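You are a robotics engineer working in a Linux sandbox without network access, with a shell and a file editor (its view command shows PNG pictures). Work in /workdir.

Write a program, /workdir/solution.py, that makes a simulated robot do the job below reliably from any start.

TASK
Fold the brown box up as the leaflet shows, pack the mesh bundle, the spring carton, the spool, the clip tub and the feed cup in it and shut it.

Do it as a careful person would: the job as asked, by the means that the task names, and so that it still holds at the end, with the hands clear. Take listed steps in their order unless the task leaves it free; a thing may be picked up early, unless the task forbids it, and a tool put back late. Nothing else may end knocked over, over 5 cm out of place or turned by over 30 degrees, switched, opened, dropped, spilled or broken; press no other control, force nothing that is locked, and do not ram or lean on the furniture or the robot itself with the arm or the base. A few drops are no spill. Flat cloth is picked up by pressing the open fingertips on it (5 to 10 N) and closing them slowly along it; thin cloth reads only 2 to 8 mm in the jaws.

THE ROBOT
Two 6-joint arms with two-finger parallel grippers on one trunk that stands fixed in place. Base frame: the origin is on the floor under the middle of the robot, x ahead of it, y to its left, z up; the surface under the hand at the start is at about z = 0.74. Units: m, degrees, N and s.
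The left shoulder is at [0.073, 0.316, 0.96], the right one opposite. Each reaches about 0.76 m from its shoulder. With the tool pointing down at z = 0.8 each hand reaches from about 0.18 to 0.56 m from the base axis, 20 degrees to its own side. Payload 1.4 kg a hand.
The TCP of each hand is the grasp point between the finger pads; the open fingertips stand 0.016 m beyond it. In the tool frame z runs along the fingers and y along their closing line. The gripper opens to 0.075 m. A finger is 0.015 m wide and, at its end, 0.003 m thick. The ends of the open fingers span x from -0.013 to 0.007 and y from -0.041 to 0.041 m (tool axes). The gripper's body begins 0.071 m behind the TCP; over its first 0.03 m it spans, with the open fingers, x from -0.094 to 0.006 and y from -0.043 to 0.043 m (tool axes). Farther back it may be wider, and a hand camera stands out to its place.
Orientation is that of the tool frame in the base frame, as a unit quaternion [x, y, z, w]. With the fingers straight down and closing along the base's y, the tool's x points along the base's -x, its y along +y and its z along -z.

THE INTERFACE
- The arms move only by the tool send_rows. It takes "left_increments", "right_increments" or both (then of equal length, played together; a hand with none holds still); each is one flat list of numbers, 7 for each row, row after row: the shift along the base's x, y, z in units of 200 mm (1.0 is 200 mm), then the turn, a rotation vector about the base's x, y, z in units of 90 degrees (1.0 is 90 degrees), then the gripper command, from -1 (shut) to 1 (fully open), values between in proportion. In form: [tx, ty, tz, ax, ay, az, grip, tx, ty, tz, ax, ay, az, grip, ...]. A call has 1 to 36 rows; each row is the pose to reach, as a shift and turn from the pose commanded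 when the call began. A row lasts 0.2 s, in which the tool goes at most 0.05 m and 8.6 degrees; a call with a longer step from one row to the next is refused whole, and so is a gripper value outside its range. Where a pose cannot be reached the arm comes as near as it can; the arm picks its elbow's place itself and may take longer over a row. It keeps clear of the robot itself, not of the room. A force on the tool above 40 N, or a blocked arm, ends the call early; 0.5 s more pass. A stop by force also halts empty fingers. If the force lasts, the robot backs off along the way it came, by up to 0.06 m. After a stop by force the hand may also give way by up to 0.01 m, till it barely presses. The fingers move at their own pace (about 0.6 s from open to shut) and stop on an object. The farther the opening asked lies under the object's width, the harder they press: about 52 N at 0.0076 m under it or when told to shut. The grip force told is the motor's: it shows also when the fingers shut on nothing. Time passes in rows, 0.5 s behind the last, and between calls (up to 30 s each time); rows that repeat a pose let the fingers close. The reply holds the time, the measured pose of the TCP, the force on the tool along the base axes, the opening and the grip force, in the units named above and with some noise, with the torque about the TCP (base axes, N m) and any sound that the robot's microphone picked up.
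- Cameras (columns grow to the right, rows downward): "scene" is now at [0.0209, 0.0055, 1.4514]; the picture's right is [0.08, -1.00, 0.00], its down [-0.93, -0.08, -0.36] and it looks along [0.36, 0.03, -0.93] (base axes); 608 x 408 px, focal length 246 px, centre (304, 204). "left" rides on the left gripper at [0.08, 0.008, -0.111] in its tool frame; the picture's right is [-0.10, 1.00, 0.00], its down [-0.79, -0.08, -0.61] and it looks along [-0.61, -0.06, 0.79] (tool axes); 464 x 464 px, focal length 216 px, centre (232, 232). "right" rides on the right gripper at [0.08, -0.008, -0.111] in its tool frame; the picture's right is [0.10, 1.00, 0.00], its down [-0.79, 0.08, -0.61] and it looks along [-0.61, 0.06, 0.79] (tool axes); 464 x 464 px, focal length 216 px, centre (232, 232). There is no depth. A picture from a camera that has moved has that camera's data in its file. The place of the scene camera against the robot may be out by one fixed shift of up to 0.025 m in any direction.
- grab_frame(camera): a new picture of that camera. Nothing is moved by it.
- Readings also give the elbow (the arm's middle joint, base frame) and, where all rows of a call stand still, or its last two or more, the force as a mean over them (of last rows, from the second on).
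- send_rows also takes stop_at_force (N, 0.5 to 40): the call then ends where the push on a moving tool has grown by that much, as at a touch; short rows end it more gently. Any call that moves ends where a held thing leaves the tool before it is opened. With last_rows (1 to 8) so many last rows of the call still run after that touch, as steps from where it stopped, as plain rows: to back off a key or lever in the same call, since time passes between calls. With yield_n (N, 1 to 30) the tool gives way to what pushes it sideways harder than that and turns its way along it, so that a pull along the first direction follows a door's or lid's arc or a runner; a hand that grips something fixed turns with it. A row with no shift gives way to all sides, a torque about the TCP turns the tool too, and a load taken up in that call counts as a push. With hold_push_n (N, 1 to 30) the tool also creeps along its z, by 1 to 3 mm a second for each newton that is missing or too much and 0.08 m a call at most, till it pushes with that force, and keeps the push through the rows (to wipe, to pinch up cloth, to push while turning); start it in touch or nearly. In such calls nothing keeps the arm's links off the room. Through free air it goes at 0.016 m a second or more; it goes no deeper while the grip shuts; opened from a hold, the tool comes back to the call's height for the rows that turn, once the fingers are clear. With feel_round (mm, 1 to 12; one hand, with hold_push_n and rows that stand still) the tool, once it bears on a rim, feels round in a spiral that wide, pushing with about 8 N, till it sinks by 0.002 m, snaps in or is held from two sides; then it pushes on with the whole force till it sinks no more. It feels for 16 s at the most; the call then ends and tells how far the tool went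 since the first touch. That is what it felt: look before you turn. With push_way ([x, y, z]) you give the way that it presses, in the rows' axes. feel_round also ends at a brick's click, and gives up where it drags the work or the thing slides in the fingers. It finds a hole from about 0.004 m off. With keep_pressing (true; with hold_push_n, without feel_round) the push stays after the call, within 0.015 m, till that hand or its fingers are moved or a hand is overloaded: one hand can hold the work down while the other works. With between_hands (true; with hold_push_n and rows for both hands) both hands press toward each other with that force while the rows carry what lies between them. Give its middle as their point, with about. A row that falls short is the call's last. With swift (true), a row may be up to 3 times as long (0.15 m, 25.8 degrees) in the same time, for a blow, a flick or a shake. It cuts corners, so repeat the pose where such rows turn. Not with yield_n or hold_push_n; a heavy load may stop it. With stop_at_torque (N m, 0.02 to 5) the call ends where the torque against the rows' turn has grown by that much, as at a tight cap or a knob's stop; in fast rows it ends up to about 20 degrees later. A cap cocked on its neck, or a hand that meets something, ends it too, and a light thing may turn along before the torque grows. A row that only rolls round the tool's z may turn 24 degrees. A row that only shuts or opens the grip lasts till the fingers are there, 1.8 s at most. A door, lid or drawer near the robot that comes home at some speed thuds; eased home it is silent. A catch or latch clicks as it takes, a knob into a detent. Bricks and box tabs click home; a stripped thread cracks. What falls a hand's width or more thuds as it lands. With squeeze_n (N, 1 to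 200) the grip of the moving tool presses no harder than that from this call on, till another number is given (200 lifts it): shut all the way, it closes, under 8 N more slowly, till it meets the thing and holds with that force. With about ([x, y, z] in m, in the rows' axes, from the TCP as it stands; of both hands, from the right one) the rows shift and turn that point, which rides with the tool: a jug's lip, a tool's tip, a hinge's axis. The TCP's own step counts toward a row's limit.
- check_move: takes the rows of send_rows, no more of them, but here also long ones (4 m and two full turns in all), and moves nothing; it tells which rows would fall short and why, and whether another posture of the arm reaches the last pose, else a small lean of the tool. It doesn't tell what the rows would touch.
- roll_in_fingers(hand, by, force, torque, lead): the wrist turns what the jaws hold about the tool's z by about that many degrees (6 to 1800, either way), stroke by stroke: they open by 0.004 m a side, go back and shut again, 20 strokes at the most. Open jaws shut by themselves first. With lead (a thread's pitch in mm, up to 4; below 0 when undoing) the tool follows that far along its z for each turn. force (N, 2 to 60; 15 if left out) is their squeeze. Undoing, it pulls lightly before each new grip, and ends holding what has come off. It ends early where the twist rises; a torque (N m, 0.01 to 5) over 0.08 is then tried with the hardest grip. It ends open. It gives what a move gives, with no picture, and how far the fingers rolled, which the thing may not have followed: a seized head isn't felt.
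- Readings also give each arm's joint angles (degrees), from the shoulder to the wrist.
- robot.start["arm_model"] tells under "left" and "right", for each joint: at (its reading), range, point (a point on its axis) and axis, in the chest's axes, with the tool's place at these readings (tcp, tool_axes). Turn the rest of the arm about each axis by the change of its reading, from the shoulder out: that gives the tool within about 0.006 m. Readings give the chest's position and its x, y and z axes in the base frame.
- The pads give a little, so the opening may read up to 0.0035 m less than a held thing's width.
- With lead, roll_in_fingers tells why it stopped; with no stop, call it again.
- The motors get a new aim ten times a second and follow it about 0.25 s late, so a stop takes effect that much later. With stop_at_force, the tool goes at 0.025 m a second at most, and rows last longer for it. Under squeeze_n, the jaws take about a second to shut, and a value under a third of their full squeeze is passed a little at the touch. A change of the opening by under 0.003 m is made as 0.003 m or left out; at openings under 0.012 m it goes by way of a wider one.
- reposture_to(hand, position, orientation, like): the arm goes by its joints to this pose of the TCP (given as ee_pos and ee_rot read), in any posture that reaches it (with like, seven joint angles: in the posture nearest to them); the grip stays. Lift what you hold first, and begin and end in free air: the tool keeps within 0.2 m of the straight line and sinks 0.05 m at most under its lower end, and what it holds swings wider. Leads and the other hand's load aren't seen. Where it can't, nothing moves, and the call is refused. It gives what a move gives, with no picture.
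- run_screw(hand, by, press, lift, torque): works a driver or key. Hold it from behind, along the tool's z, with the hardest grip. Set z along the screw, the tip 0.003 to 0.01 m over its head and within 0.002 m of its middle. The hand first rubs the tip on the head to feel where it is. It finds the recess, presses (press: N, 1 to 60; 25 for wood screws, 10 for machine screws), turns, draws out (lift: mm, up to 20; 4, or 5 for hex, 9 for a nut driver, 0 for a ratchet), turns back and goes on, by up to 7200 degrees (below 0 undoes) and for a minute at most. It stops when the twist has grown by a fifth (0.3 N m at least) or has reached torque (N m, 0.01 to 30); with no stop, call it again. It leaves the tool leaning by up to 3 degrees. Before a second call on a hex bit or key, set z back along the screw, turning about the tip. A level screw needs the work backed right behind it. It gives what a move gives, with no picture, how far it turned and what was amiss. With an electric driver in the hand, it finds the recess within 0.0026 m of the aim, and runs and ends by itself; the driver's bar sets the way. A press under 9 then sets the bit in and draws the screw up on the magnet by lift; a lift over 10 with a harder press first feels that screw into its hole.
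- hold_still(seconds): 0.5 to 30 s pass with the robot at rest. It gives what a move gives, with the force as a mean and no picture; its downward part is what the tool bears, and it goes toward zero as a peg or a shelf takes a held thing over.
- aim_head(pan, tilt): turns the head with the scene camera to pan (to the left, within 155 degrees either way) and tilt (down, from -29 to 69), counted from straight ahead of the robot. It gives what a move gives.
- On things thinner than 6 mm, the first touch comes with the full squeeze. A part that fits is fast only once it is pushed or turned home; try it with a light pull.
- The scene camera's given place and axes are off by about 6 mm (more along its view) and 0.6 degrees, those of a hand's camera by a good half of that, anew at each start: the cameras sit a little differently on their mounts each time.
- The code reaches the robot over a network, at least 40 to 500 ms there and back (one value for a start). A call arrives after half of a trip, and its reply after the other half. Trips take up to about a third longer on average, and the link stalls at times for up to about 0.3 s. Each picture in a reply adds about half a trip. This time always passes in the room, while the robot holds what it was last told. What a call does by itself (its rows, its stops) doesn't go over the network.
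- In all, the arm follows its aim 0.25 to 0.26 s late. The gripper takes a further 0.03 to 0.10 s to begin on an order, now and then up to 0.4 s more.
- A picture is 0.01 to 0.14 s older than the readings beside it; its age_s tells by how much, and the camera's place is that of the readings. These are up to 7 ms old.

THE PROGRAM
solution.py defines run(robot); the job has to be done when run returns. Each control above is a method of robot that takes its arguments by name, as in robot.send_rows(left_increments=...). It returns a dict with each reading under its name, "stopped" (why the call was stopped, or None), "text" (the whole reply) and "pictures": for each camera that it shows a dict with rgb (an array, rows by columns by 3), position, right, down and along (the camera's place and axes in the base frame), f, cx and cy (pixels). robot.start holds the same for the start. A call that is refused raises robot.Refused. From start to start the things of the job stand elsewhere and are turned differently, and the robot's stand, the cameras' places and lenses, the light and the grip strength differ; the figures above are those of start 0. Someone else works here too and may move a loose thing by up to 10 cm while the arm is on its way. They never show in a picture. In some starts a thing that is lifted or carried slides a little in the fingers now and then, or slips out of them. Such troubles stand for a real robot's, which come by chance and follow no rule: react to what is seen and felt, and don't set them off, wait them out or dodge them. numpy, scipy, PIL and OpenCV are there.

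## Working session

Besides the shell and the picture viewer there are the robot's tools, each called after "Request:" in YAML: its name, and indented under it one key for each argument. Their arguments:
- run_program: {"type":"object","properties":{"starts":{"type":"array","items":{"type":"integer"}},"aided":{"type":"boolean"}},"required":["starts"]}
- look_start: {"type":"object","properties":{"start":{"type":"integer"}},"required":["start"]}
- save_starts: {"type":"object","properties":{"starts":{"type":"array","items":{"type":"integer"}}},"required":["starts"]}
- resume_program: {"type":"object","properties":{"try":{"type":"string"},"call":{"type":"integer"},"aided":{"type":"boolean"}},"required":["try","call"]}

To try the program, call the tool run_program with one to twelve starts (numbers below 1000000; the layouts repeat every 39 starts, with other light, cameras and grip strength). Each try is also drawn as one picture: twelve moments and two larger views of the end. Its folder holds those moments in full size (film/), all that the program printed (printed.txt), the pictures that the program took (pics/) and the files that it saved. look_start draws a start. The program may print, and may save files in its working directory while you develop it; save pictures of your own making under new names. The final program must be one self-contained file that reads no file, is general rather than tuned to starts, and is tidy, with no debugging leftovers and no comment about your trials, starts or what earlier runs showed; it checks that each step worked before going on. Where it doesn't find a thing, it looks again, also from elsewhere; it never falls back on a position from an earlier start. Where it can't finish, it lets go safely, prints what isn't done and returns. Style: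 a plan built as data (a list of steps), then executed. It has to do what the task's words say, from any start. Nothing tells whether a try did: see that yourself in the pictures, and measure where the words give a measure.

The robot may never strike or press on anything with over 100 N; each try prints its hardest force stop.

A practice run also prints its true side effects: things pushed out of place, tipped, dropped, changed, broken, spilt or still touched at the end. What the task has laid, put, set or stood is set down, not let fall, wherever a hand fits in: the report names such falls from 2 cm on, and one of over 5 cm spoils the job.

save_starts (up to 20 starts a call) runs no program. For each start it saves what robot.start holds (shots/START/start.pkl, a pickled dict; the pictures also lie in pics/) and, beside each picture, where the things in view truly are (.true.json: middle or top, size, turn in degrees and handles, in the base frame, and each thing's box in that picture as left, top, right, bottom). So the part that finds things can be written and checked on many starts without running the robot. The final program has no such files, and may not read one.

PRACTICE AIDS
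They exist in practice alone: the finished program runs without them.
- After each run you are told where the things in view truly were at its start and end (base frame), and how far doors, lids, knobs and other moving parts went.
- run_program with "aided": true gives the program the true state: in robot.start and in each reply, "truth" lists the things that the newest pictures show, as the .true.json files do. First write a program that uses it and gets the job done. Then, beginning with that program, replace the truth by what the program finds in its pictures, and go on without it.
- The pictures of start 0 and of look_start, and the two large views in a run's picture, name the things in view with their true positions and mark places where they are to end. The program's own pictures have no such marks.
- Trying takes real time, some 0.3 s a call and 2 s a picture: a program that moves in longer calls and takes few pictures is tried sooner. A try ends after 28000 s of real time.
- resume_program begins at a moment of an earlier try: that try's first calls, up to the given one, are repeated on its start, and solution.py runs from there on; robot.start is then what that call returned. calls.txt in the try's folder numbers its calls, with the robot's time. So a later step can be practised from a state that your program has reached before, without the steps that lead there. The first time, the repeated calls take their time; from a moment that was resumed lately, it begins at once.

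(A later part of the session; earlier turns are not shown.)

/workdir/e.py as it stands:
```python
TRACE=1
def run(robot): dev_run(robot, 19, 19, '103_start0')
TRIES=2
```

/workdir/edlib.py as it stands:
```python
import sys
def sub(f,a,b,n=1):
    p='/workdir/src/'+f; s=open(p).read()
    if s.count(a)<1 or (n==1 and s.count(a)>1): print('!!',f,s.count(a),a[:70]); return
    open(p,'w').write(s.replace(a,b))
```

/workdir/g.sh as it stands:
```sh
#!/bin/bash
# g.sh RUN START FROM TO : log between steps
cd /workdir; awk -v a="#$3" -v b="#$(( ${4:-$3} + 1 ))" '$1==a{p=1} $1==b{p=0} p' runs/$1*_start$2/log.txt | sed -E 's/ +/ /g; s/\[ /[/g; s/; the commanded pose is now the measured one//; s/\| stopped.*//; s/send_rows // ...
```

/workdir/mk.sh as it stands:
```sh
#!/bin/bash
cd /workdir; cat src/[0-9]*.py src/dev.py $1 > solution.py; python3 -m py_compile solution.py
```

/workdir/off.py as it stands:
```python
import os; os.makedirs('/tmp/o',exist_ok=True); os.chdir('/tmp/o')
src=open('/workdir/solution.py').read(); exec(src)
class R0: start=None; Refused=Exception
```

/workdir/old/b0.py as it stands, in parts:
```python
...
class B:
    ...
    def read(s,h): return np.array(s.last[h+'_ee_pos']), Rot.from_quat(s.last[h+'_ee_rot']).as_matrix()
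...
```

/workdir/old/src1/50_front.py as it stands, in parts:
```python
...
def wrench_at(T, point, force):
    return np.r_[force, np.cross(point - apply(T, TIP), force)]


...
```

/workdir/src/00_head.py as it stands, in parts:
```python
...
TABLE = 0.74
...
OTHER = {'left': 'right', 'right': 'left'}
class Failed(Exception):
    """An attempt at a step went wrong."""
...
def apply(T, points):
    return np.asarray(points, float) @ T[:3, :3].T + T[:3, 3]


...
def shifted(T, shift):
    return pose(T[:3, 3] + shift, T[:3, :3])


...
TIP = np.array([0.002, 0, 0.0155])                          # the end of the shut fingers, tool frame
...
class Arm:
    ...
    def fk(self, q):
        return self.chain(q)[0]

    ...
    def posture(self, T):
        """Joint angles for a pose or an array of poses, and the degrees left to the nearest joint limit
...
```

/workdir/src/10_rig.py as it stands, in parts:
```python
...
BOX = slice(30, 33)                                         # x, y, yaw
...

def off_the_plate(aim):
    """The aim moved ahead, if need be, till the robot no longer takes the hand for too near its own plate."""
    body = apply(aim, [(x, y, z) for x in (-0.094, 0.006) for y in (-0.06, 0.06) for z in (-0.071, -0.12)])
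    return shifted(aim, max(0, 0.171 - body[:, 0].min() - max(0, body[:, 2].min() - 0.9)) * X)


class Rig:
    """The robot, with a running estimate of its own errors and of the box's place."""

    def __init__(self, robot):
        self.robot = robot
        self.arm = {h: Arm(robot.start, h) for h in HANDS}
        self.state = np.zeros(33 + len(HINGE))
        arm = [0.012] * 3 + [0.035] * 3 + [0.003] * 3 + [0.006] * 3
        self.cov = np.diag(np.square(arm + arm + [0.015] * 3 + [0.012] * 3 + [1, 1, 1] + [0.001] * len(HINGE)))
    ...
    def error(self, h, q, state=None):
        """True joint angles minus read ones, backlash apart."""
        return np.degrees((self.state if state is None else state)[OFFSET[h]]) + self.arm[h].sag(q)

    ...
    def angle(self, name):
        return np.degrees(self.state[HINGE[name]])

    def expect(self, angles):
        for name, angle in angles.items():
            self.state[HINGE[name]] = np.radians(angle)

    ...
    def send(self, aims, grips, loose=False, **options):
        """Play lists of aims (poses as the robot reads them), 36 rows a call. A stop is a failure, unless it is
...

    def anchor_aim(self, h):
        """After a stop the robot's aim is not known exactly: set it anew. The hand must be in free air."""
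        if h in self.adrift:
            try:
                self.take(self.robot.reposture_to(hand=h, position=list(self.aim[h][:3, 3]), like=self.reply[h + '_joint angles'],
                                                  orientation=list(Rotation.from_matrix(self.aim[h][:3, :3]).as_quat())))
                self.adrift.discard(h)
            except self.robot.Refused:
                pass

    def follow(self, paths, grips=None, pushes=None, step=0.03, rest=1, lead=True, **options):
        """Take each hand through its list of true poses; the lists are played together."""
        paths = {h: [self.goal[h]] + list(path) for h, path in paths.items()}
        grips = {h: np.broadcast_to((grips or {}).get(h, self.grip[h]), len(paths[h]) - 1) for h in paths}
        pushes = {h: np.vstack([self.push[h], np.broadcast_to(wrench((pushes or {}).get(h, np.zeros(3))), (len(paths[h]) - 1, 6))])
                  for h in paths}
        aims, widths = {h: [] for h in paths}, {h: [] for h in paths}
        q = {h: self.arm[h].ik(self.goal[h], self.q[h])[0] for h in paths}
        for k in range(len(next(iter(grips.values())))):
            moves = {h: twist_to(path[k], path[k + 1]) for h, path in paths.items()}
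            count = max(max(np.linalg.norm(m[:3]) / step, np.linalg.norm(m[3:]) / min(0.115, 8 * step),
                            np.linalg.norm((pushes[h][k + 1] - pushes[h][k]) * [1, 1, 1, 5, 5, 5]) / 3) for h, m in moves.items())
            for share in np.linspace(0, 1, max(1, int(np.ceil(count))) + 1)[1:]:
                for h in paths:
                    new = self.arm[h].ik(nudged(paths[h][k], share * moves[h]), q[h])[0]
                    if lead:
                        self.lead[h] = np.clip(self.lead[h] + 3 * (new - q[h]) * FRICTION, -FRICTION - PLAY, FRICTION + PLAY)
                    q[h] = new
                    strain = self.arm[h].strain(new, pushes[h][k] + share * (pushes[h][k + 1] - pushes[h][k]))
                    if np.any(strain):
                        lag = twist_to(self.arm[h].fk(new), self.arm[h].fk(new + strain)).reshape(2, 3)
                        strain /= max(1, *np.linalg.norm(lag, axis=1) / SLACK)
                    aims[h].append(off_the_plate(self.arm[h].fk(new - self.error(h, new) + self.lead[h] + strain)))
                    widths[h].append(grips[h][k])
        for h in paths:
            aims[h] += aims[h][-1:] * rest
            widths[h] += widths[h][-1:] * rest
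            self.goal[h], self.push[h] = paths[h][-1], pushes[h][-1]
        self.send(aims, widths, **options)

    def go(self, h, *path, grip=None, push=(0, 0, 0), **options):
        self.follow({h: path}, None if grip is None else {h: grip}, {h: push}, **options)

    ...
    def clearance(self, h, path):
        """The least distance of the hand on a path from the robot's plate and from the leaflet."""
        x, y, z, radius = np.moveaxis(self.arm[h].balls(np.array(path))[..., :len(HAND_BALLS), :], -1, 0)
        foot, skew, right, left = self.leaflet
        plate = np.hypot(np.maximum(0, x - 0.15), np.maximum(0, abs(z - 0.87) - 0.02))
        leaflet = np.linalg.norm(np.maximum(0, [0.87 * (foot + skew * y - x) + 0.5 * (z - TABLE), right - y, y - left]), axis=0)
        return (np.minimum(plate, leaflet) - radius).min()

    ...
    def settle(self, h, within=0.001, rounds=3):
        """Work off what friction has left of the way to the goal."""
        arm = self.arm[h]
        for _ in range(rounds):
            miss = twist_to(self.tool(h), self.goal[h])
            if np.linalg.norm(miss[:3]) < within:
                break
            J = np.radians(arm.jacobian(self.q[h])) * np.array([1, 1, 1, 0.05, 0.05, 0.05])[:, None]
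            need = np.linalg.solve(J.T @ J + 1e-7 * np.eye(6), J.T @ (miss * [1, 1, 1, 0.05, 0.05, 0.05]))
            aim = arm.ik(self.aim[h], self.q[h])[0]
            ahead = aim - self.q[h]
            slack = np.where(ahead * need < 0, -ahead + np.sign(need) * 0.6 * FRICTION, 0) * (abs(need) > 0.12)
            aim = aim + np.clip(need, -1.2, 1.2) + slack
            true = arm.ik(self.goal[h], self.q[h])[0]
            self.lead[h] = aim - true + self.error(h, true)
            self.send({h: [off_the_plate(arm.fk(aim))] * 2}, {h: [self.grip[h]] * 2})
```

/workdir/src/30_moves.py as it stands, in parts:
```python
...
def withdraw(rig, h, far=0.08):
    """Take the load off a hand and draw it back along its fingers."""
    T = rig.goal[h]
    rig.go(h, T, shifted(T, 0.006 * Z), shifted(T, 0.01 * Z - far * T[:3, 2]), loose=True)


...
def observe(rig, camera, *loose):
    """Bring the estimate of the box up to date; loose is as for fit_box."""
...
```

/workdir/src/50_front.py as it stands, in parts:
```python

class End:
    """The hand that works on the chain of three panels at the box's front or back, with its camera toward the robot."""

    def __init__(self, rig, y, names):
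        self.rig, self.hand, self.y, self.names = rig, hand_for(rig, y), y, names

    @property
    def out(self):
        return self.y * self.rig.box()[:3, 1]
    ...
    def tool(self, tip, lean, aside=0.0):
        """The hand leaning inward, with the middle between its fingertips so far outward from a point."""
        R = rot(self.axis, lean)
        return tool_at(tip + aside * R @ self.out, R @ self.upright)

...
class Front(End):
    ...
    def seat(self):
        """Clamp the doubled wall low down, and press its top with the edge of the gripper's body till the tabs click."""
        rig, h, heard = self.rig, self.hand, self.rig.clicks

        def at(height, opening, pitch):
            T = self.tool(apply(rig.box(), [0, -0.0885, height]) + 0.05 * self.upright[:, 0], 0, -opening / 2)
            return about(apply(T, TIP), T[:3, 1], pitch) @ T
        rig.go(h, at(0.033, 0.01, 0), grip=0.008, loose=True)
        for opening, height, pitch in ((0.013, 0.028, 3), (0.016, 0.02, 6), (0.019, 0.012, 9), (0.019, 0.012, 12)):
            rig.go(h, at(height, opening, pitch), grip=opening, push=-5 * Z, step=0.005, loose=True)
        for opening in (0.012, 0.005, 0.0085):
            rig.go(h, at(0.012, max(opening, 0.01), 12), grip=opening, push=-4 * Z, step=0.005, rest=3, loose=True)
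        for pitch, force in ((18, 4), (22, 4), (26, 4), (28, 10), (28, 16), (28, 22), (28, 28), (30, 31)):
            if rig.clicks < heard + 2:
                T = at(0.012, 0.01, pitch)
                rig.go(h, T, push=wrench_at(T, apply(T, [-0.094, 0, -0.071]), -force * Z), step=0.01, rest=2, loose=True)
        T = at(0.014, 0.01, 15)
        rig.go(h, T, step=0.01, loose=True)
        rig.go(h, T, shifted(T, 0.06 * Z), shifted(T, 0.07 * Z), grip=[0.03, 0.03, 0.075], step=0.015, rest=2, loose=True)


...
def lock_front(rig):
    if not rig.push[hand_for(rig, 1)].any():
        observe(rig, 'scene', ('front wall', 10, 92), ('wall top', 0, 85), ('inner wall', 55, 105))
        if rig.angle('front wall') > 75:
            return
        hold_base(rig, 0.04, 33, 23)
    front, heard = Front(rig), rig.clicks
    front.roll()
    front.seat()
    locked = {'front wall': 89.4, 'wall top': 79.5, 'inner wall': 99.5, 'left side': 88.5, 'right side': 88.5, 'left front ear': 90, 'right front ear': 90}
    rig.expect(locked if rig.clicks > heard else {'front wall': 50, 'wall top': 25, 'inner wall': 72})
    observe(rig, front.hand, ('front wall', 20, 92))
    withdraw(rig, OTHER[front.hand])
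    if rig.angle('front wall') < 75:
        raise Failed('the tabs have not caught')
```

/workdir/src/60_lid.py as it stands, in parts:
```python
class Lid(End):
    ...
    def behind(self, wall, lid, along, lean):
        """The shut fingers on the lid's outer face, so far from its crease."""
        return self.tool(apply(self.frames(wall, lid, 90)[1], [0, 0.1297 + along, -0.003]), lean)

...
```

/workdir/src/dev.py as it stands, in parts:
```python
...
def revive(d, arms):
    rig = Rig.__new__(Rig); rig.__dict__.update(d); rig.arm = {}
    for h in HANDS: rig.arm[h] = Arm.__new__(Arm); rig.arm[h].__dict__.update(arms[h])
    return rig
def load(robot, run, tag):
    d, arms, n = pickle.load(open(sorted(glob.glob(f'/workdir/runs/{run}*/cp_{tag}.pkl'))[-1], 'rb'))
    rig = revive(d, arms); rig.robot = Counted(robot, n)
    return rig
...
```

```bash
cd /workdir && ./g.sh 105 0 19 40
```

```text
#19 the inner wall over and lock its tabs @377 t0
 378 B384,106,181.0 H25 l [51.6 -163.5 17.5] [51.7 -113.4 72.9] g 74.6 0 -48 F [0 1 1]
 379 H26 l [52.7 -123.5 5.1] [52.3 -73.6 60.6] g 74.6 0 -48 F [-2 -1 -1]
 380 H25 l [52.7 -122.3 9.2] [52.4 -72.4 64.7] g 74.6 0 -48 F [-4 -1 -3] FW=23
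 381 H25 l [52.7 -121. 14.1] [52.6 -71.1 69.6] g 74.6 1 -48 F [-2 -2 -3] FW=29
 382 H25 l [50.8 -120.4 18.6] [50.6 -70.4 74. ] g 74.6 0 -48 F [-1 -1 -3] FW=33
 383 H25 l [50.9 -118.3 20.5] [51.5 -69.3 76.7] g 74.6 1 -49 F [2 0 -2] FW=36
 384 H26 l [50.9 -115.1 23.1] [50.9 -67.7 81.1] g 74.9 2 -51 F [4 0 0] FW=40
 385 H25 l [50.2 -112.9 24.9] [50.1 -67.5 84.5] g 74.9 2 -53 F [6 0 0] FW=44
 386 H25 l [49.8 -109.2 27.9] [49.5 -66.6 89.5] g 74.9 2 -55 F [4 -2 0] FW=50
 387 H25 l [48.8 -102.5 30.7] [48.7 -63.2 94.5] g 74.9 2 -58 F [3 -1 0] FW=62
 388 H25 l [48.5 -95.8 33.3] [48.4 -60. 98.7] g 74.6 1 -61 F [4 0 2] RFE=86 FW=73
 389 H26 l [48.1 -93.9 32.7] [47.9 -59.1 98.7] g 74.6 1 -62 F [4 -3 2] FW=76
 390 H25 l [45.2 -91.2 32.2] [46.3 -56.6 98.3] g 74.6 1 -62 F [-1 -6 1] RFE=88 FW=82
 391 H26 l [46.9 -89. 32. ] [47.5 -57.8 92.3] g 67.9 1 -63 F [2 -3 2] FW=86
 392 H27 l [51. -87.3 31.6] [51. -59.4 86. ] g 61.1 1 -63 F [3 -1 1] FW=88
 393 H26 l [49.6 -88.2 34.4] [49.4 -63.5 82.5] g 54.1 1 -63 F [1 -1 1] FW=86
 394 H26 l [49.9 -88.6 33.3] [49.8 -66.9 75.4] g 47.3 1 -63 F [3 -1 0]
 395 H25 l [52.8 -92.4 30.1] [52. -66.7 69.8] g 47.3 1 -57 F [-3 -3 -3] FW=80
 396 H25 l [52.7 -90.6 30.9] [52.2 -63.7 66.4] g 44.5 0 -53 F [-2 -5 -2] IW=66 FW=84
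 397 H25 l [51.3 -90.4 32.2] [51. -60.9 65.1] g 44.2 0 -48 F [-3 -4 -2] IW=68
 398 H25 l [50.6 -89.3 33.5] [50.4 -59.1 61.7] g 41.3 1 -43 F [-2 -3 -1] IW=72 FW=87
 399 H25 l [50.4 -89.5 33.5] [50.3 -57.1 59. ] g 41.3 0 -38 F [-3 -3 -1] WT=2 IW=77
 400 H26 l [50.9 -89. 33. ] [50.6 -56.7 54. ] g 38.5 0 -33 F [2 -2 0] IW=83
 401 H25 l [49.8 -88.3 32.6] [49.8 -56.7 49.1] g 35.6 0 -28 F [1 -2 -1] RFE=90 WT=4 IW=91 FW=90
 402 H25 l [48.6 -88.4 33.3] [48.7 -58.3 45.6] g 32.5 0 -22 F [4 -2 1] IW=97
 403 H26 l [47.9 -89. 33.5] [48.1 -57.9 42.9] g 32.5 0 -17 F [1 -2 1] IW=102
 404 H25 l [47.6 -88.4 34.9] [47.6 -60.2 40.1] g 28.6 0 -11 F [3 -2 5] WT=6 IW=108
 405 H25 l [47.6 -87.8 35.8] [47.6 -61.4 37.8] g 26.5 5 -5 F [4 -3 8] IW=111
 406 H25 l [47.6 -88.3 35.4] [47.7 -62.8 36.9] g 25.5 10 -3 F [4 -3 13] WT=8 IW=113
 407 H25 l [48.2 -88.3 32.9] [48.2 -64.1 34.2] g 24.2 11 -3 F [1 -3 18] WT=11 IW=117 RS=82 LS=82
 408 H25 l [48.1 -88.2 30.6] [48.1 -65.8 31.7] g 22.4 12 -3 F [1 -1 20] WT=16 IW=119
 409 H25 l [48.1 -88.3 27.6] [48.1 -68.3 28.5] g 20.0 12 -3 F [-1 1 21] WT=23 RS=85 LS=85
 410 H26 l [48.3 -88.2 20.8] [48.3 -71.8 21.5] g 16.4 10 -3 F [0 1 17] WT=36 IW=124
 411 H26 l [48.8 -87.2 16.5] [48.9 -76.8 16.8] g 10.4 11 -2 F [1 -1 1] IW=122 WT=53 RS=87 LS=87
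 412 H25 l [48.8 -87. 16.2] [48.8 -78.2 16.5] g 8.8 25 -2 F [2 1 2] WT=56
 413 H25 l [48.7 -87.6 15.9] [48.8 -79. 16.2] g 8.6 35 -2 F [3 1 1]
 414 H25 l [48.6 -88.1 20.4] [48.7 -79.8 20.4] g 8.3 34 1 F [0 1 -11] WT=58
 ! 415 ['stopped in row 2 (right hand): 40 N ', [2, 4]] 
 416 H1 r [40.7 49.3 -5.7] [-34.2 49.1 -6.9] g 74.9 0 1 F [2 4 26] WT=50
 417 H26 l [48.6 -87.7 22.9] [48.7 -75.2 22.8] g 12.5 4 0 F [2 -1 4] IW=120
 418 H27 l [49.1 -87.8 16.4] [49.2 -73.5 16.3] g 14.3 2 0 F [3 -1 5]
 419 H27 l [50. -88.1 5.5] [50. -70.4 5.4] g 17.7 3 0 F [3 -2 4] WT=47
 420 H27 l [50. -88.5 4.4] [50.1 -70.8 4.4] g 17.7 2 0 F [4 -1 3]
 ! 421 ['stopped in row 4 (left hand): the held thing left the tool', [1, 6]] 
 422 H0 r [40.6 49.3 -5.8] [-34.3 49. -7.2] g 74.9 0 1 F [2 3 29] WT=55
 423 H28 l [50.4 -88.4 4.6] [50.5 -77. 4.6] g 11.4 4 0 F [4 0 0]
 424 H29 l [50.3 -88. 4.7] [50.4 -79.4 4.7] g 8.6 31 0 F [5 0 0] WT=58
 425 H28 l [50.3 -88. 4.7] [50.4 -79.4 4.7] g 8.6 31 0 F [3 1 1]
 426 H29 l [51. -87.9 5.6] [51.1 -79.3 5.6] g 8.6 30 0 F [5 -1 1]
 427 B387,109,179.4 H27 l [45.8 -91.4 5.7] [46. -82.8 5.7] g 8.6 31 0 F [8 -2 3] WT=60
 428 B394,114,176.0 H26 l [34.3 -98.2 6.9] [35. -89.4 6.8] g 8.8 32 1 F [17 -7 8]
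 429 B396,115,175.0 H25 l [30.8 -99.7 10. ] [31.6 -90.9 9.9] g 8.8 32 1 F [15 -6 14] IW=118 WT=62
 430 H25 l [30.8 -100.1 9. ] [31.6 -91.3 8.9] g 8.8 32 1 F [16 -5 19] IW=115 WT=65
 431 H25 l [30.9 -100.3 8. ] [31.8 -91.6 7.8] g 8.8 31 1 F [12 -6 24] IW=111 WT=69
 ! 432 ['heard: click, click'] | None
 432 H24 l [33.2 -101.3 2.6] [34.1 -92.5 2.5] g 8.8 31 1 F [12 -4 29] IW=98 WT=82 RS=89 LS=89
 433 B394,116,176.7 H26 l [35.1 -100. 5.3] [35.6 -91.3 5.1] g 8.8 32 1 F [-6 -2 -4]
 434 H25 l [49.1 -123.5 83.1] [49.4 -48.9 81.9] g 74.6 0 1 F [0 0 -2] WT=80
 435 l 122 0.82 (394 114 177) e[0 -1 0.3] FW=81/89 RBE=-0/-6
 436 B391,113,177.0 r [43.6 100.4 66.2] [-31. 93.1 64.5] g 74.9 0 1 F [-3 -2 -1]
#end @436 t941 pics 1
```

```bash
cd /workdir && python3 - <<'E'
exec(open('/workdir/edlib.py').read())
s=open('src/50_front.py').read()
i=s.index('        rig.go(h, at(0.033, 0.01, 0)'); j=s.index('        rig.go(h, T, step=0.01, loose=True)\n        rig.go(h, T, shifted(T, 0.06')
s=s[:i]+'''        now = apply(rig.tool(h), TIP)[2] - TABLE
        for opening, height, pitch in ((0.013, 0.028, 3), (0.016, 0.02, 6), (0.019, 0.012, 9), (0.019, 0.012, 12)):
            rig.go(h, at(min(now, height), opening, pitch), grip=opening, push=-3 * Z, step=0.005, loose=True)
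        for opening in (0.012, 0.005, 0.0085):
            rig.go(h, at(0.012, max(opening, 0.01), 12), grip=opening, push=-3 * Z, step=0.005, rest=3, loose=True)
        now = apply(rig.tool(h), TIP)[2] - TABLE
        touch = np.degrees(np.arccos((0.0485 - now) / 0.129)) - 48
        for pitch, force in ((-7, 3), (-3, 3), (0, 4), (2, 10), (2, 16), (2, 22), (2, 28), (4, 31)):
            if rig.clicks < heard + 2:
                T = at(now, 0.01, touch + pitch)
                rig.go(h, T, push=wrench_at(T, apply(T, [-0.094, 0, -0.071]), -force * Z), step=0.01, rest=2, loose=True)
        T = at(now, 0.01, 15)
'''+s[j:]
open('src/50_front.py','w').write(s)
sub('50_front.py', '''        observe(rig, 'scene', ('front wall', 10, 92), ('wall top', 0, 85), ('inner wall', 55, 105))
        if rig.angle('front wall') > 75:
            return
''', '''        observe(rig, 'scene', ('front wall', 10, 92), ('wall top', 0, 85), ('inner wall', 55, 105))
        if rig.angle('front wall') > 75:
            return rig.expect(LOCKED)
''')
s=open('src/50_front.py').read()
i=s.index("    locked = {"); 
s=s[:i]+'''    rig.expect(LOCKED if rig.clicks > heard else {'front wall': 50, 'wall top': 25, 'inner wall': 72})
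    observe(rig, front.hand, ('front wall', 20, 92))
    withdraw(rig, OTHER[front.hand])
    if rig.angle('front wall') < 72:
        raise Failed('the tabs have not caught')
    rig.expect(LOCKED)
'''
s=s.replace("class End:", '''LOCKED = {'front wall': 89.4, 'wall top': 79.5, 'inner wall': 99.5,
          'left side': 88.7, 'right side': 88.7, 'left front ear': 90, 'right front ear': 90}


class End:''',1)
open('src/50_front.py','w').write(s)
E
printf "def run(robot): dev_run(robot, 19, 40, '103_start0')\nTRIES=2\n" > e.py && ./mk.sh e.py
```

```text
(no output)
```

Request:
resume_program:
  try: "103_start0"
  call: 377
  aided: true

```text
start 0: the program ran to its end; ended at 1518 s after 321 calls; force stops 0; side effects: none; picture: runs/106_start0/film.png
truly, at the start (base frame, m): brown box middle [0.38, 0.136, 0.741], turned -176.0 degrees; mesh bundle middle [0.323, 0.534, 0.75], turned 56.0 degrees; brown box inside top [0.38, 0.134, 0.743], turned -176.0 degrees; spring carton middle [0.298, -0.258, 0.753], turned 9.0 degrees; spool middle [0.361, 0.371, 0.752], turned 5.0 degrees; clip tub middle [0.489, 0.439, 0.754], turned 139.0 degrees; feed cup middle [0.405, -0.374, 0.755], turned 1.0 degrees; brown box right back ear middle [0.275, 0.021, 0.741], turned to 0.0 degrees (shut 90.0, open 0.0); brown box right lid wing middle [0.291, -0.085, 0.741], turned to 0.0 degrees (shut 90.0, open 0.0); brown box back wall middle [0.387, 0.028, 0.741], turned to -0.0 degrees (shut 90.0, open 0.0); brown box lid middle [0.394, -0.075, 0.741], turned to 0.0 degrees (shut 90.0, open 0.0); brown box right side middle [0.267, 0.128, 0.741], turned to 0.0 degrees (shut 90.0, open 0.0); brown box lid flap middle [0.401, -0.173, 0.741], turned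 to 0.0 degrees (shut 90.0, open 0.0); brown box left lid wing middle [0.498, -0.071, 0.741], turned to 0.0 degrees (shut 90.0, open 0.0); brown box left back ear middle [0.5, 0.036, 0.741], turned to 0.0 degrees (shut 90.0, open 0.0); brown box right front ear middle [0.26, 0.238, 0.741], turned to -0.0 degrees (shut 90.0, open 0.0)
truly, at the end (base frame, m): brown box middle [0.329, 0.003, 0.741], turned 179.0 degrees; mesh bundle middle [0.323, 0.534, 0.75], turned 56.0 degrees; brown box inside top [0.329, 0.001, 0.743], turned 179.0 degrees; spring carton middle [0.483, -0.392, 0.753], turned -1.0 degrees; spool middle [0.437, 0.384, 0.752], turned -10.0 degrees; clip tub middle [0.489, 0.439, 0.754], turned 139.0 degrees; feed cup middle [0.376, -0.398, 0.755], turned 15.0 degrees; brown box lid flap middle [0.324, -0.246, 0.871], turned to 85.4 degrees (shut 90.0, open 0.0); brown box right lid wing middle [0.238, -0.179, 0.826], turned to 88.5 degrees (shut 90.0, open 0.0); brown box lid middle [0.325, -0.187, 0.811], turned to -0.0 degrees (shut 90.0, open 0.0); brown box left lid wing middle [0.413, -0.182, 0.826], turned to 87.5 degrees (shut 90.0, open 0.0); brown box right front ear middle [0.266, 0.088, 0.763], turned to 89.6 degrees (shut 90.0, open 0.0); brown box wall top middle [0.33, 0.087, 0.785], turned to 77.6 degrees (shut 90.0, open 0.0); brown box back wall middle [0.327, -0.102, 0.754], turned to 33.9 degrees (shut 90.0, open 0.0); brown box right back ear middle [0.26, -0.077, 0.763], turned to 93.6 degrees (shut 90.0, open 0.0); brown box front wall middle [0.33, 0.09, 0.763], turned to 89.5 degrees (shut 90.0, open 0.0)
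truly, parts that move: brown box right back ear turns from 90 (shut) to 0 (open) degrees: 0 at the start, -5.5 to 172 on the way, 93.6 at the end; brown box right lid wing turns from 90 (shut) to 0 (open) degrees: 0 at the start, 0 to 164.1 on the way, 88.5 at the end; brown box back wall turns from 90 (shut) to 0 (open) degrees: -0 at the start, -0.3 to 87.8 on the way, 33.9 at the end; brown box lid turns from 90 (shut) to 0 (open) degrees: 0 at the start, -1.2 to 13 on the way, -0 at the end; brown box right side turns from 90 (shut) to 0 (open) degrees: 0 at the start, 0 to 91.9 on the way, 89.6 at the end; brown box lid flap turns from 90 (shut) to 0 (open) degrees: 0 at the start, 0 to 167.2 on the way, 85.4 at the end; brown box left lid wing turns from 90 (shut) to 0 (open) degrees: 0 at the start, 0 to 164.3 on the way, 87.5 at the end; brown box left back ear turns from 90 (shut) to 0 (open) degrees: 0 at the start, 0 to 172 on the way, 93 at the end
```

```bash
cd /workdir && ./g.sh 106 0 19 40
```

```text
#19 the inner wall over and lock its tabs @377 t0
 ! 426 ['heard: click, click'] | None
 429 l 171 0.93 (385 107 182) e[-0 1 0.7] FW=84/90 WT=80/78 IW=101/100 RS=91/89 RFE=90/90 RBE=0/-6 LS=89/89
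#20 square the box @430 t930
#21 turn the back ears in @430 t930
 435 l 76 0.95 (388 113 182) e[3 6 1.2] RBE=0/-6 LBE=1/1
 451 l 81 0.98 (389 113 182) e[4 6 1.2] RBE=0/-6 LBE=94/94
 453 l 105 0.9 (390 110 182) e[5 3 1.4] RBE=-5/-6
 469 l 107 0.92 (390 111 182) e[5 4 1.0] RS=91/92 RBE=-4/-5
 471 l 91 0.87 (391 111 182) e[5 5 1.2] RBE=-7/-5
 487 l 107 0.92 (396 113 181) e[4 5 1.0] RBE=-5/-5
 489 l 92 0.88 (397 113 181) e[6 5 1.0] RBE=-7/-5
 505 l 107 0.92 (396 112 181) e[4 4 1.1] RBE=94/94
#22 fold the far lid wing @506 t1050
 510 r 159 0.96 (395 110 180) e[4 2 0.9] LLW=-4/0
 521 r 169 0.99 (396 110 181) e[3 2 1.1] LLW=11/16
 535 r 164 0.99 (398 108 181) e[3 1 1.1] LLW=31/31
 lag 542 124 24 18.0
 546 r 145 0.91 (395 109 181) e[3 2 0.8] LLW=74/75
 557 r 153 0.96 (397 109 181) e[3 2 1.0] LLW=87/88
#23 fold the near lid wing @557 t1185
 559 r 149 0.94 (396 111 181) e[2 4 1.1] RLW=-1/1
 573 r 155 0.97 (396 112 181) e[1 4 0.9] RLW=14/15
 587 r 153 0.96 (395 112 180) e[1 4 1.1] RLW=32/30
 598 r 145 0.88 (394 111 180) e[2 3 1.0] RLW=91/89
#24 fold the lid flap @598 t1287
 600 r 144 0.99 (393 111 180) e[0 3 1.2] FL=4/1
 614 r 171 0.94 (392 109 180) e[-0 3 1.3] FL=18/16 LLW=92/88
 628 r 146 0.99 (393 108 180) e[1 3 1.3] FL=32/31 LLW=93/88
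 639 r 163 0.89 (393 107 180) e[0 4 1.0] FL=84/90 LLW=91/88
#25 bring the box between the hands @639 t1392
 642 l 212 0.88 (394 109 180) e[1 6 1.1] FW=94/90 WT=73/78 RS=94/90 LBE=90/93
 654 l NOFIT 96 0.41 (332 -2 180) e[-1 -19 1.1] FW=94/90 WT=73/78 RS=94/90
 655 s 429 0.92 (341 22 180) e[8 5 1.0] WT=73/78
 655 l 226 0.91 (338 19 180) e[4 1 0.9] WT=74/78
 657 l 184 0.88 (340 19 180) e[6 2 0.8] WT=73/78 RFE=84/90
 668 l 203 0.87 (333 4 180) e[6 1 0.6] WT=73/78 RFE=83/90
#26 raise the back wall @668 t1445
 672 r 150 0.85 (330 6 180) e[3 2 0.5] WT=73/78
 681 s 356 0.95 (334 6 180) e[5 2 0.7] BW=5/7 RS=85/90 LS=92/88
 ! 686 ['right hand out of reach, approached as far as the arm can: row 4 (row 4: joint 4 at its end (1 is at the shoulder); short by 0.023 m and 3.0 degrees)'] | None
 lag 686 199 60 3.0
 PRINT raise the back wall: out of reach
 ! 687 ['right hand out of reach, approached as far as the arm can: row 1 (row 1: joint 4 at its end (1 is at the shoulder); short by 0.017 m and 1.0 degrees)'] | None
 ! 693 ['right hand out of reach, approached as far as the arm can: row 1 (row 1: joint 4 at its end (1 is at the shoulder); short by 0.02 m and 2.0 degrees)'] | None
 694 s 445 0.95 (334 6 180) e[6 3 0.7] BW=31/34 L=5/-0 FL=90/85 RS=83/90 LS=95/88 LLW=93/88
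 ! 695 ['right hand out of reach, approached as far as the arm can: row 1 (row 1: joint 4 at its end (1 is at the shoulder); short by 0.006 m and 0.0 degrees)'] | None
 PRINT raise the back wall: out of reach
 PRINT Not done: raise the back wall; pack the spring carton; pack the mesh bundle; pack the clip tub; pack the feed cup; pack the spool; shut the lid
#end @698 t1518 pics 30
```

```bash
cd /workdir && cat > /tmp/t1.py <<'E'
exec(open('/workdir/off.py').read())
import builtins; P=builtins.print
d,arms,n=pickle.load(open('/workdir/runs/106_start0/cp_26.pkl','rb')); rig=revive(d,arms)
P(rig.arm['right'].low, rig.arm['right'].high)
for yaw in (np.pi,0):
  for x in (0.31,0.33,0.36,0.39):
    rig.state[BOX]=x,0,yaw; lid=Lid(rig); rig.expect({'back wall':5})
    path=[lid.behind(w,4,0.14,np.interp(w,[40,90],[-60,-50])) for w in np.linspace(2,90,6)]+[lid.behind(90, l, np.interp(l, [0, 45, 76], [0.14, 0.135, 0.115]), np.interp(l, [0, 76], [-50, -40])) for l in (10,40,70,90)]
    path=[shifted(path[0],0.04*lid.out)]+path
    q,room=rig.arm[lid.hand].posture(np.array(path))
    P(round(yaw),x,lid.hand,np.round(room), round(rig.clearance(lid.hand,path)*1000))
    if x==0.33 and yaw: P(np.round(q))
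E
python3 /tmp/t1.py; printf "TRACE=1\ndef run(robot): dev_run(robot, 21, 21, '106_start0')\nTRIES=2\n" > e.py && ./mk.sh e.py
```

```text
[-148.  -88.    2.  -88.    2. -118.] [173. 118. 175.  88. 178. 118.]
3 0.31 right [26. 35. 30. 29. 32. 35. 40. 42. 50. 55. 56.] 46
3 0.33 right [24. 34. 29. 28. 32. 35. 40. 42. 50. 55. 56.] 66
[[-28.  59.  96.  64.  40. -47.]
 [-22.  55. 104.  54.  37. -39.]
 [-20.  44. 107.  59.  36. -36.]
 [-15.  34. 111.  60.  33. -29.]
 [ -7.  23. 114.  54.  34. -13.]
 [  3.  15. 116.  45.  37.   5.]
 [ 14.  12. 116.  35.  42.  21.]
 [ 17.  13. 116.  33.  44.  25.]
 [ 28.  19. 114.  22.  52.  37.]
 [ 33.  29. 113.  13.  57.  41.]
 [ 34.  35. 114.   6.  58.  41.]]
3 0.36 right [21. 31. 26. 26. 32. 35. 40. 42. 49. 54. 55.] 96
3 0.39 right [17. 27. 23. 23. 29. 35. 39. 41. 48. 53. 54.] 106
0 0.31 left [26. 35. 30. 29. 32. 35. 40. 42. 50. 56. 56.] 46
0 0.33 left [24. 34. 29. 28. 32. 35. 40. 42. 50. 55. 56.] 66
0 0.36 left [21. 31. 26. 26. 32. 35. 40. 42. 49. 54. 55.] 96
0 0.39 left [17. 27. 23. 23. 29. 35. 39. 41. 48. 53. 54.] 100
```

Request:
resume_program:
  try: "106_start0"
  call: 430
  aided: true

```text
start 0: the program ran to its end; ended at 1050 s after 76 calls; force stops 0; side effects: none; picture: runs/107_start0/film.png
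truly, at the start (base frame, m): brown box middle [0.38, 0.136, 0.741], turned -176.0 degrees; mesh bundle middle [0.323, 0.534, 0.75], turned 56.0 degrees; brown box inside top [0.38, 0.134, 0.743], turned -176.0 degrees; spring carton middle [0.298, -0.258, 0.753], turned 9.0 degrees; spool middle [0.361, 0.371, 0.752], turned 5.0 degrees; clip tub middle [0.489, 0.439, 0.754], turned 139.0 degrees; feed cup middle [0.405, -0.374, 0.755], turned 1.0 degrees; brown box right back ear middle [0.275, 0.021, 0.741], turned to 0.0 degrees (shut 90.0, open 0.0); brown box right lid wing middle [0.291, -0.085, 0.741], turned to 0.0 degrees (shut 90.0, open 0.0); brown box back wall middle [0.387, 0.028, 0.741], turned to -0.0 degrees (shut 90.0, open 0.0); brown box lid middle [0.394, -0.075, 0.741], turned to 0.0 degrees (shut 90.0, open 0.0); brown box right side middle [0.267, 0.128, 0.741], turned to 0.0 degrees (shut 90.0, open 0.0); brown box lid flap middle [0.401, -0.173, 0.741], turned to 0.0 degrees (shut 90.0, open 0.0); brown box left lid wing middle [0.498, -0.071, 0.741], turned to 0.0 degrees (shut 90.0, open 0.0); brown box left back ear middle [0.5, 0.036, 0.741], turned to 0.0 degrees (shut 90.0, open 0.0); brown box right front ear middle [0.26, 0.238, 0.741], turned to -0.0 degrees (shut 90.0, open 0.0)
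truly, at the end (base frame, m): brown box middle [0.394, 0.108, 0.742], turned 179.0 degrees; mesh bundle middle [0.323, 0.534, 0.75], turned 56.0 degrees; brown box inside top [0.393, 0.107, 0.743], turned 179.0 degrees; spring carton middle [0.483, -0.392, 0.753], turned -1.0 degrees; spool middle [0.437, 0.384, 0.752], turned -10.0 degrees; clip tub middle [0.489, 0.439, 0.754], turned 139.0 degrees; feed cup middle [0.376, -0.401, 0.755], turned 16.0 degrees; brown box right back ear middle [0.325, 0.027, 0.763], turned to 93.7 degrees (shut 90.0, open 0.0); brown box lid flap middle [0.39, -0.202, 0.742], turned to 0.1 degrees (shut 90.0, open 0.0); brown box back wall middle [0.392, 0.0, 0.742], turned to -0.1 degrees (shut 90.0, open 0.0); brown box lid middle [0.391, -0.103, 0.741], turned to 0.1 degrees (shut 90.0, open 0.0); brown box right side middle [0.302, 0.109, 0.763], turned to 89.8 degrees (shut 90.0, open 0.0); brown box left back ear middle [0.46, 0.026, 0.764], turned to 93.6 degrees (shut 90.0, open 0.0); brown box right lid wing middle [0.287, -0.105, 0.742], turned to 0.3 degrees (shut 90.0, open 0.0); brown box left lid wing middle [0.494, -0.107, 0.742], turned to 0.2 degrees (shut 90.0, open 0.0); brown box left side middle [0.486, 0.107, 0.763], turned to 88.4 degrees (shut 90.0, open 0.0)
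truly, parts that move: brown box right back ear turns from 90 (shut) to 0 (open) degrees: 0 at the start, -5.5 to 172 on the way, 93.7 at the end; brown box right lid wing turns from 90 (shut) to 0 (open) degrees: 0 at the start, 0 to 0.3 on the way, 0.3 at the end; brown box back wall turns from 90 (shut) to 0 (open) degrees: -0 at the start, -0.2 to 6.3 on the way, -0.1 at the end; brown box lid turns from 90 (shut) to 0 (open) degrees: 0 at the start, -0.3 to 0.1 on the way, 0.1 at the end; brown box right side turns from 90 (shut) to 0 (open) degrees: 0 at the start, 0 to 91.9 on the way, 89.8 at the end; brown box lid flap turns from 90 (shut) to 0 (open) degrees: 0 at the start, 0 to 0.1 on the way, 0.1 at the end; brown box left lid wing turns from 90 (shut) to 0 (open) degrees: 0 at the start, 0 to 0.2 on the way, 0.2 at the end; brown box left back ear turns from 90 (shut) to 0 (open) degrees: 0 at the start, 0 to 172 on the way, 93.6 at the end
```

```bash
cd /workdir && ./g.sh 107 0 21 40 | sed -n 18,60p
```

```text
 447 H21 l [-78.3 50.7 28.8] g 0.0 41 2 F [6 -3 1] LBE=172
 448 H21 l [-78.4 50.6 28.8] g 0.0 40 2 F [5 -2 1]
 449 H21 l [-56.4 90.9 71.6] g 0.0 40 2 F [1 -1 -2] LBE=94
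 450 H22 l [-81.4 63.1 75.6] [-33.9 120.9 72.8] g 74.9 0 2 F [-1 0 -2]
 451 l 81 0.98 (389 113 182) e[4 6 1.2] RBE=0/-6 LBE=93/94
 452 H22 l [90.4 116.7 60.4] g 0.0 40 12 F [-1 1 1]
 453 l 103 0.89 (390 110 182) e[5 4 1.3] RBE=-5/-6
 454 H21 l [92.3 118.8 43. ] g 0.0 40 12 F [3 -1 10] RBE=-3 BW=6
 455 H22 l [91.6 118.4 42.4] g 0.0 40 12 F [5 -5 9]
 456 H21 l [92. 118.8 41.7] g 0.0 40 10 F [4 -5 12]
 457 H21 l [90.6 119.9 41.4] g 0.0 40 7 F [9 -6 14] RS=92
 458 H23 l [71.7 111.5 23.4] g 0.0 40 5 F [1 -4 0] BW=-0
 459 H22 l [56.1 107.9 18.9] g 0.0 40 3 F [3 -4 1]
 460 H21 l [57.5 93.7 24.6] g 0.0 40 -2 F [4 -6 1]
 461 H22 l [56.6 83.5 25.7] g 0.0 40 -5 F [3 -6 2]
 462 H22 l [59.3 71.6 22.9] g 0.0 41 -8 F [-2 5 -1]
 463 H21 l [63. 63.1 27.2] g 0.0 40 -10 F [-3 5 -1]
 464 H22 l [69.4 56.6 25.9] g 0.0 40 -12 F [-3 4 0]
 465 H21 l [78.2 50.5 26.2] g 0.0 40 -12 F [-4 5 -1]
 466 H21 l [78.3 50.5 26.1] g 0.0 40 -12 F [-2 3 -1]
 467 H21 l [57.7 94.5 74.8] g 0.0 40 -2 F [-1 0 -1]
 468 H22 l [23.8 110.8 74.7] [91.8 79.4 76.6] g 74.9 0 -1 F [-2 3 -1]
 469 l 111 0.91 (390 112 182) e[5 5 1.1] RBE=-4/-5
 470 H23 l [92.7 115.3 59.5] g 0.0 36 12 F [0 0 2]
 471 l 94 0.86 (391 112 182) e[6 5 1.1] RBE=-7/-5
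 472 H20 l [92.8 118.7 42.8] g 0.0 36 13 F [2 -1 11] BW=6
 473 H21 l [92.5 119. 42. ] g 0.0 36 12 F [4 -5 8]
 474 H21 l [92.8 119.6 41.3] g 0.0 36 10 F [5 -4 13]
 475 H21 l [92.3 119.3 41. ] g 0.0 36 7 F [10 -2 14]
 476 H20 l [92. 119.6 41. ] g 0.0 36 3 F [11 -2 14]
 477 H21 l [91.6 119.1 40.7] g 0.0 36 -1 F [12 -1 13]
 478 B389,107,180.1 H20 l [88.4 116.9 40.8] g 0.0 36 -5 F [13 2 11]
 479 B394,108,179.2 H21 l [47.1 78.4 21.8] g 0.0 36 -5 F [-1 0 1] BW=-0
 480 H20 l [57.2 65.6 21.8] g 0.0 36 -9 F [1 -2 0]
 481 H19 l [62.6 62.2 25.8] g 0.0 36 -10 F [-5 6 -2]
 482 H21 l [71.3 53.6 25.7] g 0.0 36 -12 F [-4 4 -1]
 483 H22 l [74.8 54.6 26.3] g 0.0 36 -10 F [-5 6 -2]
 484 H21 l [75.7 54.3 26. ] g 0.0 36 -10 F [-2 1 0] RS=90
 485 H20 l [57.4 92.9 75.6] g 0.0 36 -2 F [0 -1 -1]
 486 H20 l [23.2 108.4 74.4] [91.2 77.2 77.4] g 74.9 0 -2 F [-1 0 -2]
 487 l 104 0.91 (398 113 180) e[4 4 1.1] RBE=-5/-5
 488 H20 l [95.6 115.4 60.2] g 0.0 40 12 F [0 1 2]
 489 l 94 0.88 (400 113 180) e[6 5 1.2] RBE=-6/-5
```

```bash
cd /workdir && python3 - <<'E'
exec(open('/workdir/edlib.py').read())
s=open('src/10_rig.py').read()
i=s.index('def off_the_plate'); j=s.index('class Rig:')
s=s[:i]+'''def plate_room(T):
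    """How far the robot, by its own reckoning, finds the hand's body from its plate; for a pose or an array of poses."""
    body = T[..., :3, :] @ np.array([(x, y, z, 1) for x in (-0.094, 0.006) for y in (-0.06, 0.06) for z in (-0.071, -0.12)]).T
    return body[..., 0, :].min(-1) + np.maximum(0, body[..., 2, :].min(-1) - 0.9) - 0.171


'''+s[j:]
open('src/10_rig.py','w').write(s)
sub('10_rig.py', "aims[h].append(off_the_plate(self.arm[h].fk(new - self.error(h, new) + self.lead[h] + strain)))", "aims[h].append(self.allowed(h, new - self.error(h, new) + self.lead[h] + strain))")
sub('10_rig.py', "self.send({h: [off_the_plate(arm.fk(aim))] * 2}", "self.send({h: [self.allowed(h, aim)] * 2}")
sub('10_rig.py', '''    def anchor_aim(self, h):''', '''    def allowed(self, h, q):
        """The aim for these joint angles, kept within what the robot accepts."""
        arm = self.arm[h]
        aim = arm.fk(np.clip(q, arm.low + 1, arm.high - 1))
        return shifted(aim, max(0, -plate_room(aim)) * X)

    def anchor_aim(self, h):''')
sub('10_rig.py', "        return (np.minimum(plate, leaflet) - radius).min()", "        return min((np.minimum(plate, leaflet) - radius).min(), plate_room(np.array(path)).min() - 0.008)")
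E
printf "def run(robot): dev_run(robot, 26, 40, '106_start0')\nTRIES=2\n" > e.py && ./mk.sh e.py
```

```text
(no output)
```

Request:
resume_program:
  try: "106_start0"
  call: 668
  aided: true

```text
start 0: the program ran to its end; ended at 1574 s after 51 calls; force stops 0; side effects: none; picture: runs/108_start0/film.png
truly, at the start (base frame, m): brown box middle [0.38, 0.136, 0.741], turned -176.0 degrees; mesh bundle middle [0.323, 0.534, 0.75], turned 56.0 degrees; brown box inside top [0.38, 0.134, 0.743], turned -176.0 degrees; spring carton middle [0.298, -0.258, 0.753], turned 9.0 degrees; spool middle [0.361, 0.371, 0.752], turned 5.0 degrees; clip tub middle [0.489, 0.439, 0.754], turned 139.0 degrees; feed cup middle [0.405, -0.374, 0.755], turned 1.0 degrees; brown box right back ear middle [0.275, 0.021, 0.741], turned to 0.0 degrees (shut 90.0, open 0.0); brown box right lid wing middle [0.291, -0.085, 0.741], turned to 0.0 degrees (shut 90.0, open 0.0); brown box back wall middle [0.387, 0.028, 0.741], turned to -0.0 degrees (shut 90.0, open 0.0); brown box lid middle [0.394, -0.075, 0.741], turned to 0.0 degrees (shut 90.0, open 0.0); brown box right side middle [0.267, 0.128, 0.741], turned to 0.0 degrees (shut 90.0, open 0.0); brown box lid flap middle [0.401, -0.173, 0.741], turned to 0.0 degrees (shut 90.0, open 0.0); brown box left lid wing middle [0.498, -0.071, 0.741], turned to 0.0 degrees (shut 90.0, open 0.0); brown box left back ear middle [0.5, 0.036, 0.741], turned to 0.0 degrees (shut 90.0, open 0.0); brown box right front ear middle [0.26, 0.238, 0.741], turned to -0.0 degrees (shut 90.0, open 0.0)
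truly, at the end (base frame, m): brown box middle [0.329, 0.003, 0.741], turned 179.0 degrees; mesh bundle middle [0.323, 0.534, 0.75], turned 56.0 degrees; brown box inside top [0.329, 0.001, 0.743], turned 179.0 degrees; spring carton middle [0.37, -0.037, 0.756], turned 0.0 degrees; spool middle [0.437, 0.384, 0.752], turned -10.0 degrees; clip tub middle [0.489, 0.439, 0.754], turned 139.0 degrees; feed cup middle [0.375, -0.401, 0.755], turned 15.0 degrees; brown box lid flap middle [0.325, -0.246, 0.872], turned to 84.4 degrees (shut 90.0, open 0.0); brown box right lid wing middle [0.238, -0.179, 0.826], turned to 88.5 degrees (shut 90.0, open 0.0); brown box lid middle [0.326, -0.187, 0.811], turned to -0.0 degrees (shut 90.0, open 0.0); brown box left lid wing middle [0.413, -0.182, 0.826], turned to 87.5 degrees (shut 90.0, open 0.0); brown box wall top middle [0.33, 0.086, 0.785], turned to 77.5 degrees (shut 90.0, open 0.0); brown box back wall middle [0.327, -0.102, 0.754], turned to 34.0 degrees (shut 90.0, open 0.0); brown box right back ear middle [0.26, -0.078, 0.763], turned to 93.6 degrees (shut 90.0, open 0.0); brown box inner wall middle [0.33, 0.083, 0.765], turned to 101.3 degrees (shut 90.0, open 0.0)
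truly, parts that move: brown box right back ear turns from 90 (shut) to 0 (open) degrees: 0 at the start, -5.5 to 172 on the way, 93.6 at the end; brown box right lid wing turns from 90 (shut) to 0 (open) degrees: 0 at the start, 0 to 164.1 on the way, 88.5 at the end; brown box back wall turns from 90 (shut) to 0 (open) degrees: -0 at the start, -0.3 to 87.7 on the way, 34 at the end; brown box lid turns from 90 (shut) to 0 (open) degrees: 0 at the start, -1.3 to 13.1 on the way, -0 at the end; brown box right side turns from 90 (shut) to 0 (open) degrees: 0 at the start, 0 to 91.9 on the way, 89.6 at the end; brown box lid flap turns from 90 (shut) to 0 (open) degrees: 0 at the start, 0 to 167.2 on the way, 84.4 at the end; brown box left lid wing turns from 90 (shut) to 0 (open) degrees: 0 at the start, 0 to 164.3 on the way, 87.5 at the end; brown box left back ear turns from 90 (shut) to 0 (open) degrees: 0 at the start, 0 to 172 on the way, 93 at the end
```

```bash
cd /workdir && ./g.sh 108 0 26 40
```

```text
#26 raise the back wall @668 t0
 672 r 142 0.83 (331 6 180) e[3 2 0.5] WT=73/78 FL=85/90 RLW=93/88
 682 s 357 0.95 (334 6 180) e[5 2 0.7] BW=5/7 RS=85/90 LS=92/88
 688 s 312 0.98 (335 6 180) e[6 3 0.7] IW=105/101 BW=28/34 L=8/-0 RS=83/90 LS=94/88
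#27 pack the spring carton @689 t1504
 692 r spring q1.22 [491 -389] e[8 3] 1
 696 r 106 0.9 (333 8 180) e[5 5 1.2]
 705 r spring q1.24 [377 -32] e[7 5] 0
#28 pack the mesh bundle @705 t1543
 ! 707 ['the left forearm leant on something, up to 6 N'] | None
 708 l mesh b q1.24 [311 537] e[-12 3] 1
 ! 709 ['the left forearm leant on something, up to 14 N', 'stopped in row 3 (left hand): the arm was blocked', [0, 0]] 
 PRINT pack the mesh bundle: stopped in row 3 (left hand): the arm was blocked
 ! 711 ['the left forearm leant on something, up to 6 N'] | None
 715 s 467 0.96 (335 7 180) e[6 4 0.8] FL=93/84 RFE=86/90 RLW=85/88 LLW=91/88
 ! 716 ['the left forearm leant on something, up to 17 N', 'stopped in row 13 (left hand): the arm was blocked', [1, 1]] 
 PRINT pack the mesh bundle: stopped in row 13 (left hand): the arm was blocked
 PRINT Not done: pack the mesh bundle; pack the clip tub; pack the feed cup; pack the spool; shut the lid
#end @719 t1574 pics 8
```

```bash
cd /workdir && ls runs/108_start0/ runs/108_start0/film runs/108_start0/pics | head -60; cat runs/108_start0/calls.txt | tail -16
```

```text
runs/108_start0/:
calls.txt
cp_26.pkl
cp_27.pkl
cp_28.pkl
cp_41.pkl
film
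film.png
log.txt
ob_0672.pkl
ob_0682.pkl
ob_0688.pkl
ob_0696.pkl
ob_0715.pkl
pics
printed.txt
solution.py
th_0692.pkl
th_0705.pkl
th_0708.pkl

runs/108_start0/film:
00_926s.png
01_976s.png
02_1029s.png
03_1085s.png
04_1145s.png
05_1205s.png
06_1340s.png
07_1411s.png
08_1479s.png
09_1500s.png
10_1565s.png
11_1574s.png

runs/108_start0/pics:
734_left.json
734_left.png
738_right.json
738_right.png
748_scene.json
748_scene.png
754_scene.json
754_scene.png
758_right.json
758_right.png
762_right.json
762_right.png
771_right.json
771_right.png
774_left.json
774_left.png
781_scene.json
781_scene.png
704 1543.2 s send_rows
705 1543.6 s grab_frame
706 1549.4 s send_rows
707 1552.9 s send_rows
708 1553.2 s grab_frame
709 1555.1 s send_rows
710 1556.8 s send_rows
711 1559.1 s send_rows
712 1560.2 s send_rows
713 1561.3 s reposture_to
714 1564.8 s send_rows
715 1565.1 s grab_frame
716 1568.7 s send_rows
717 1569.8 s send_rows
718 1570.9 s reposture_to
719 1574.3 s send_rows
```

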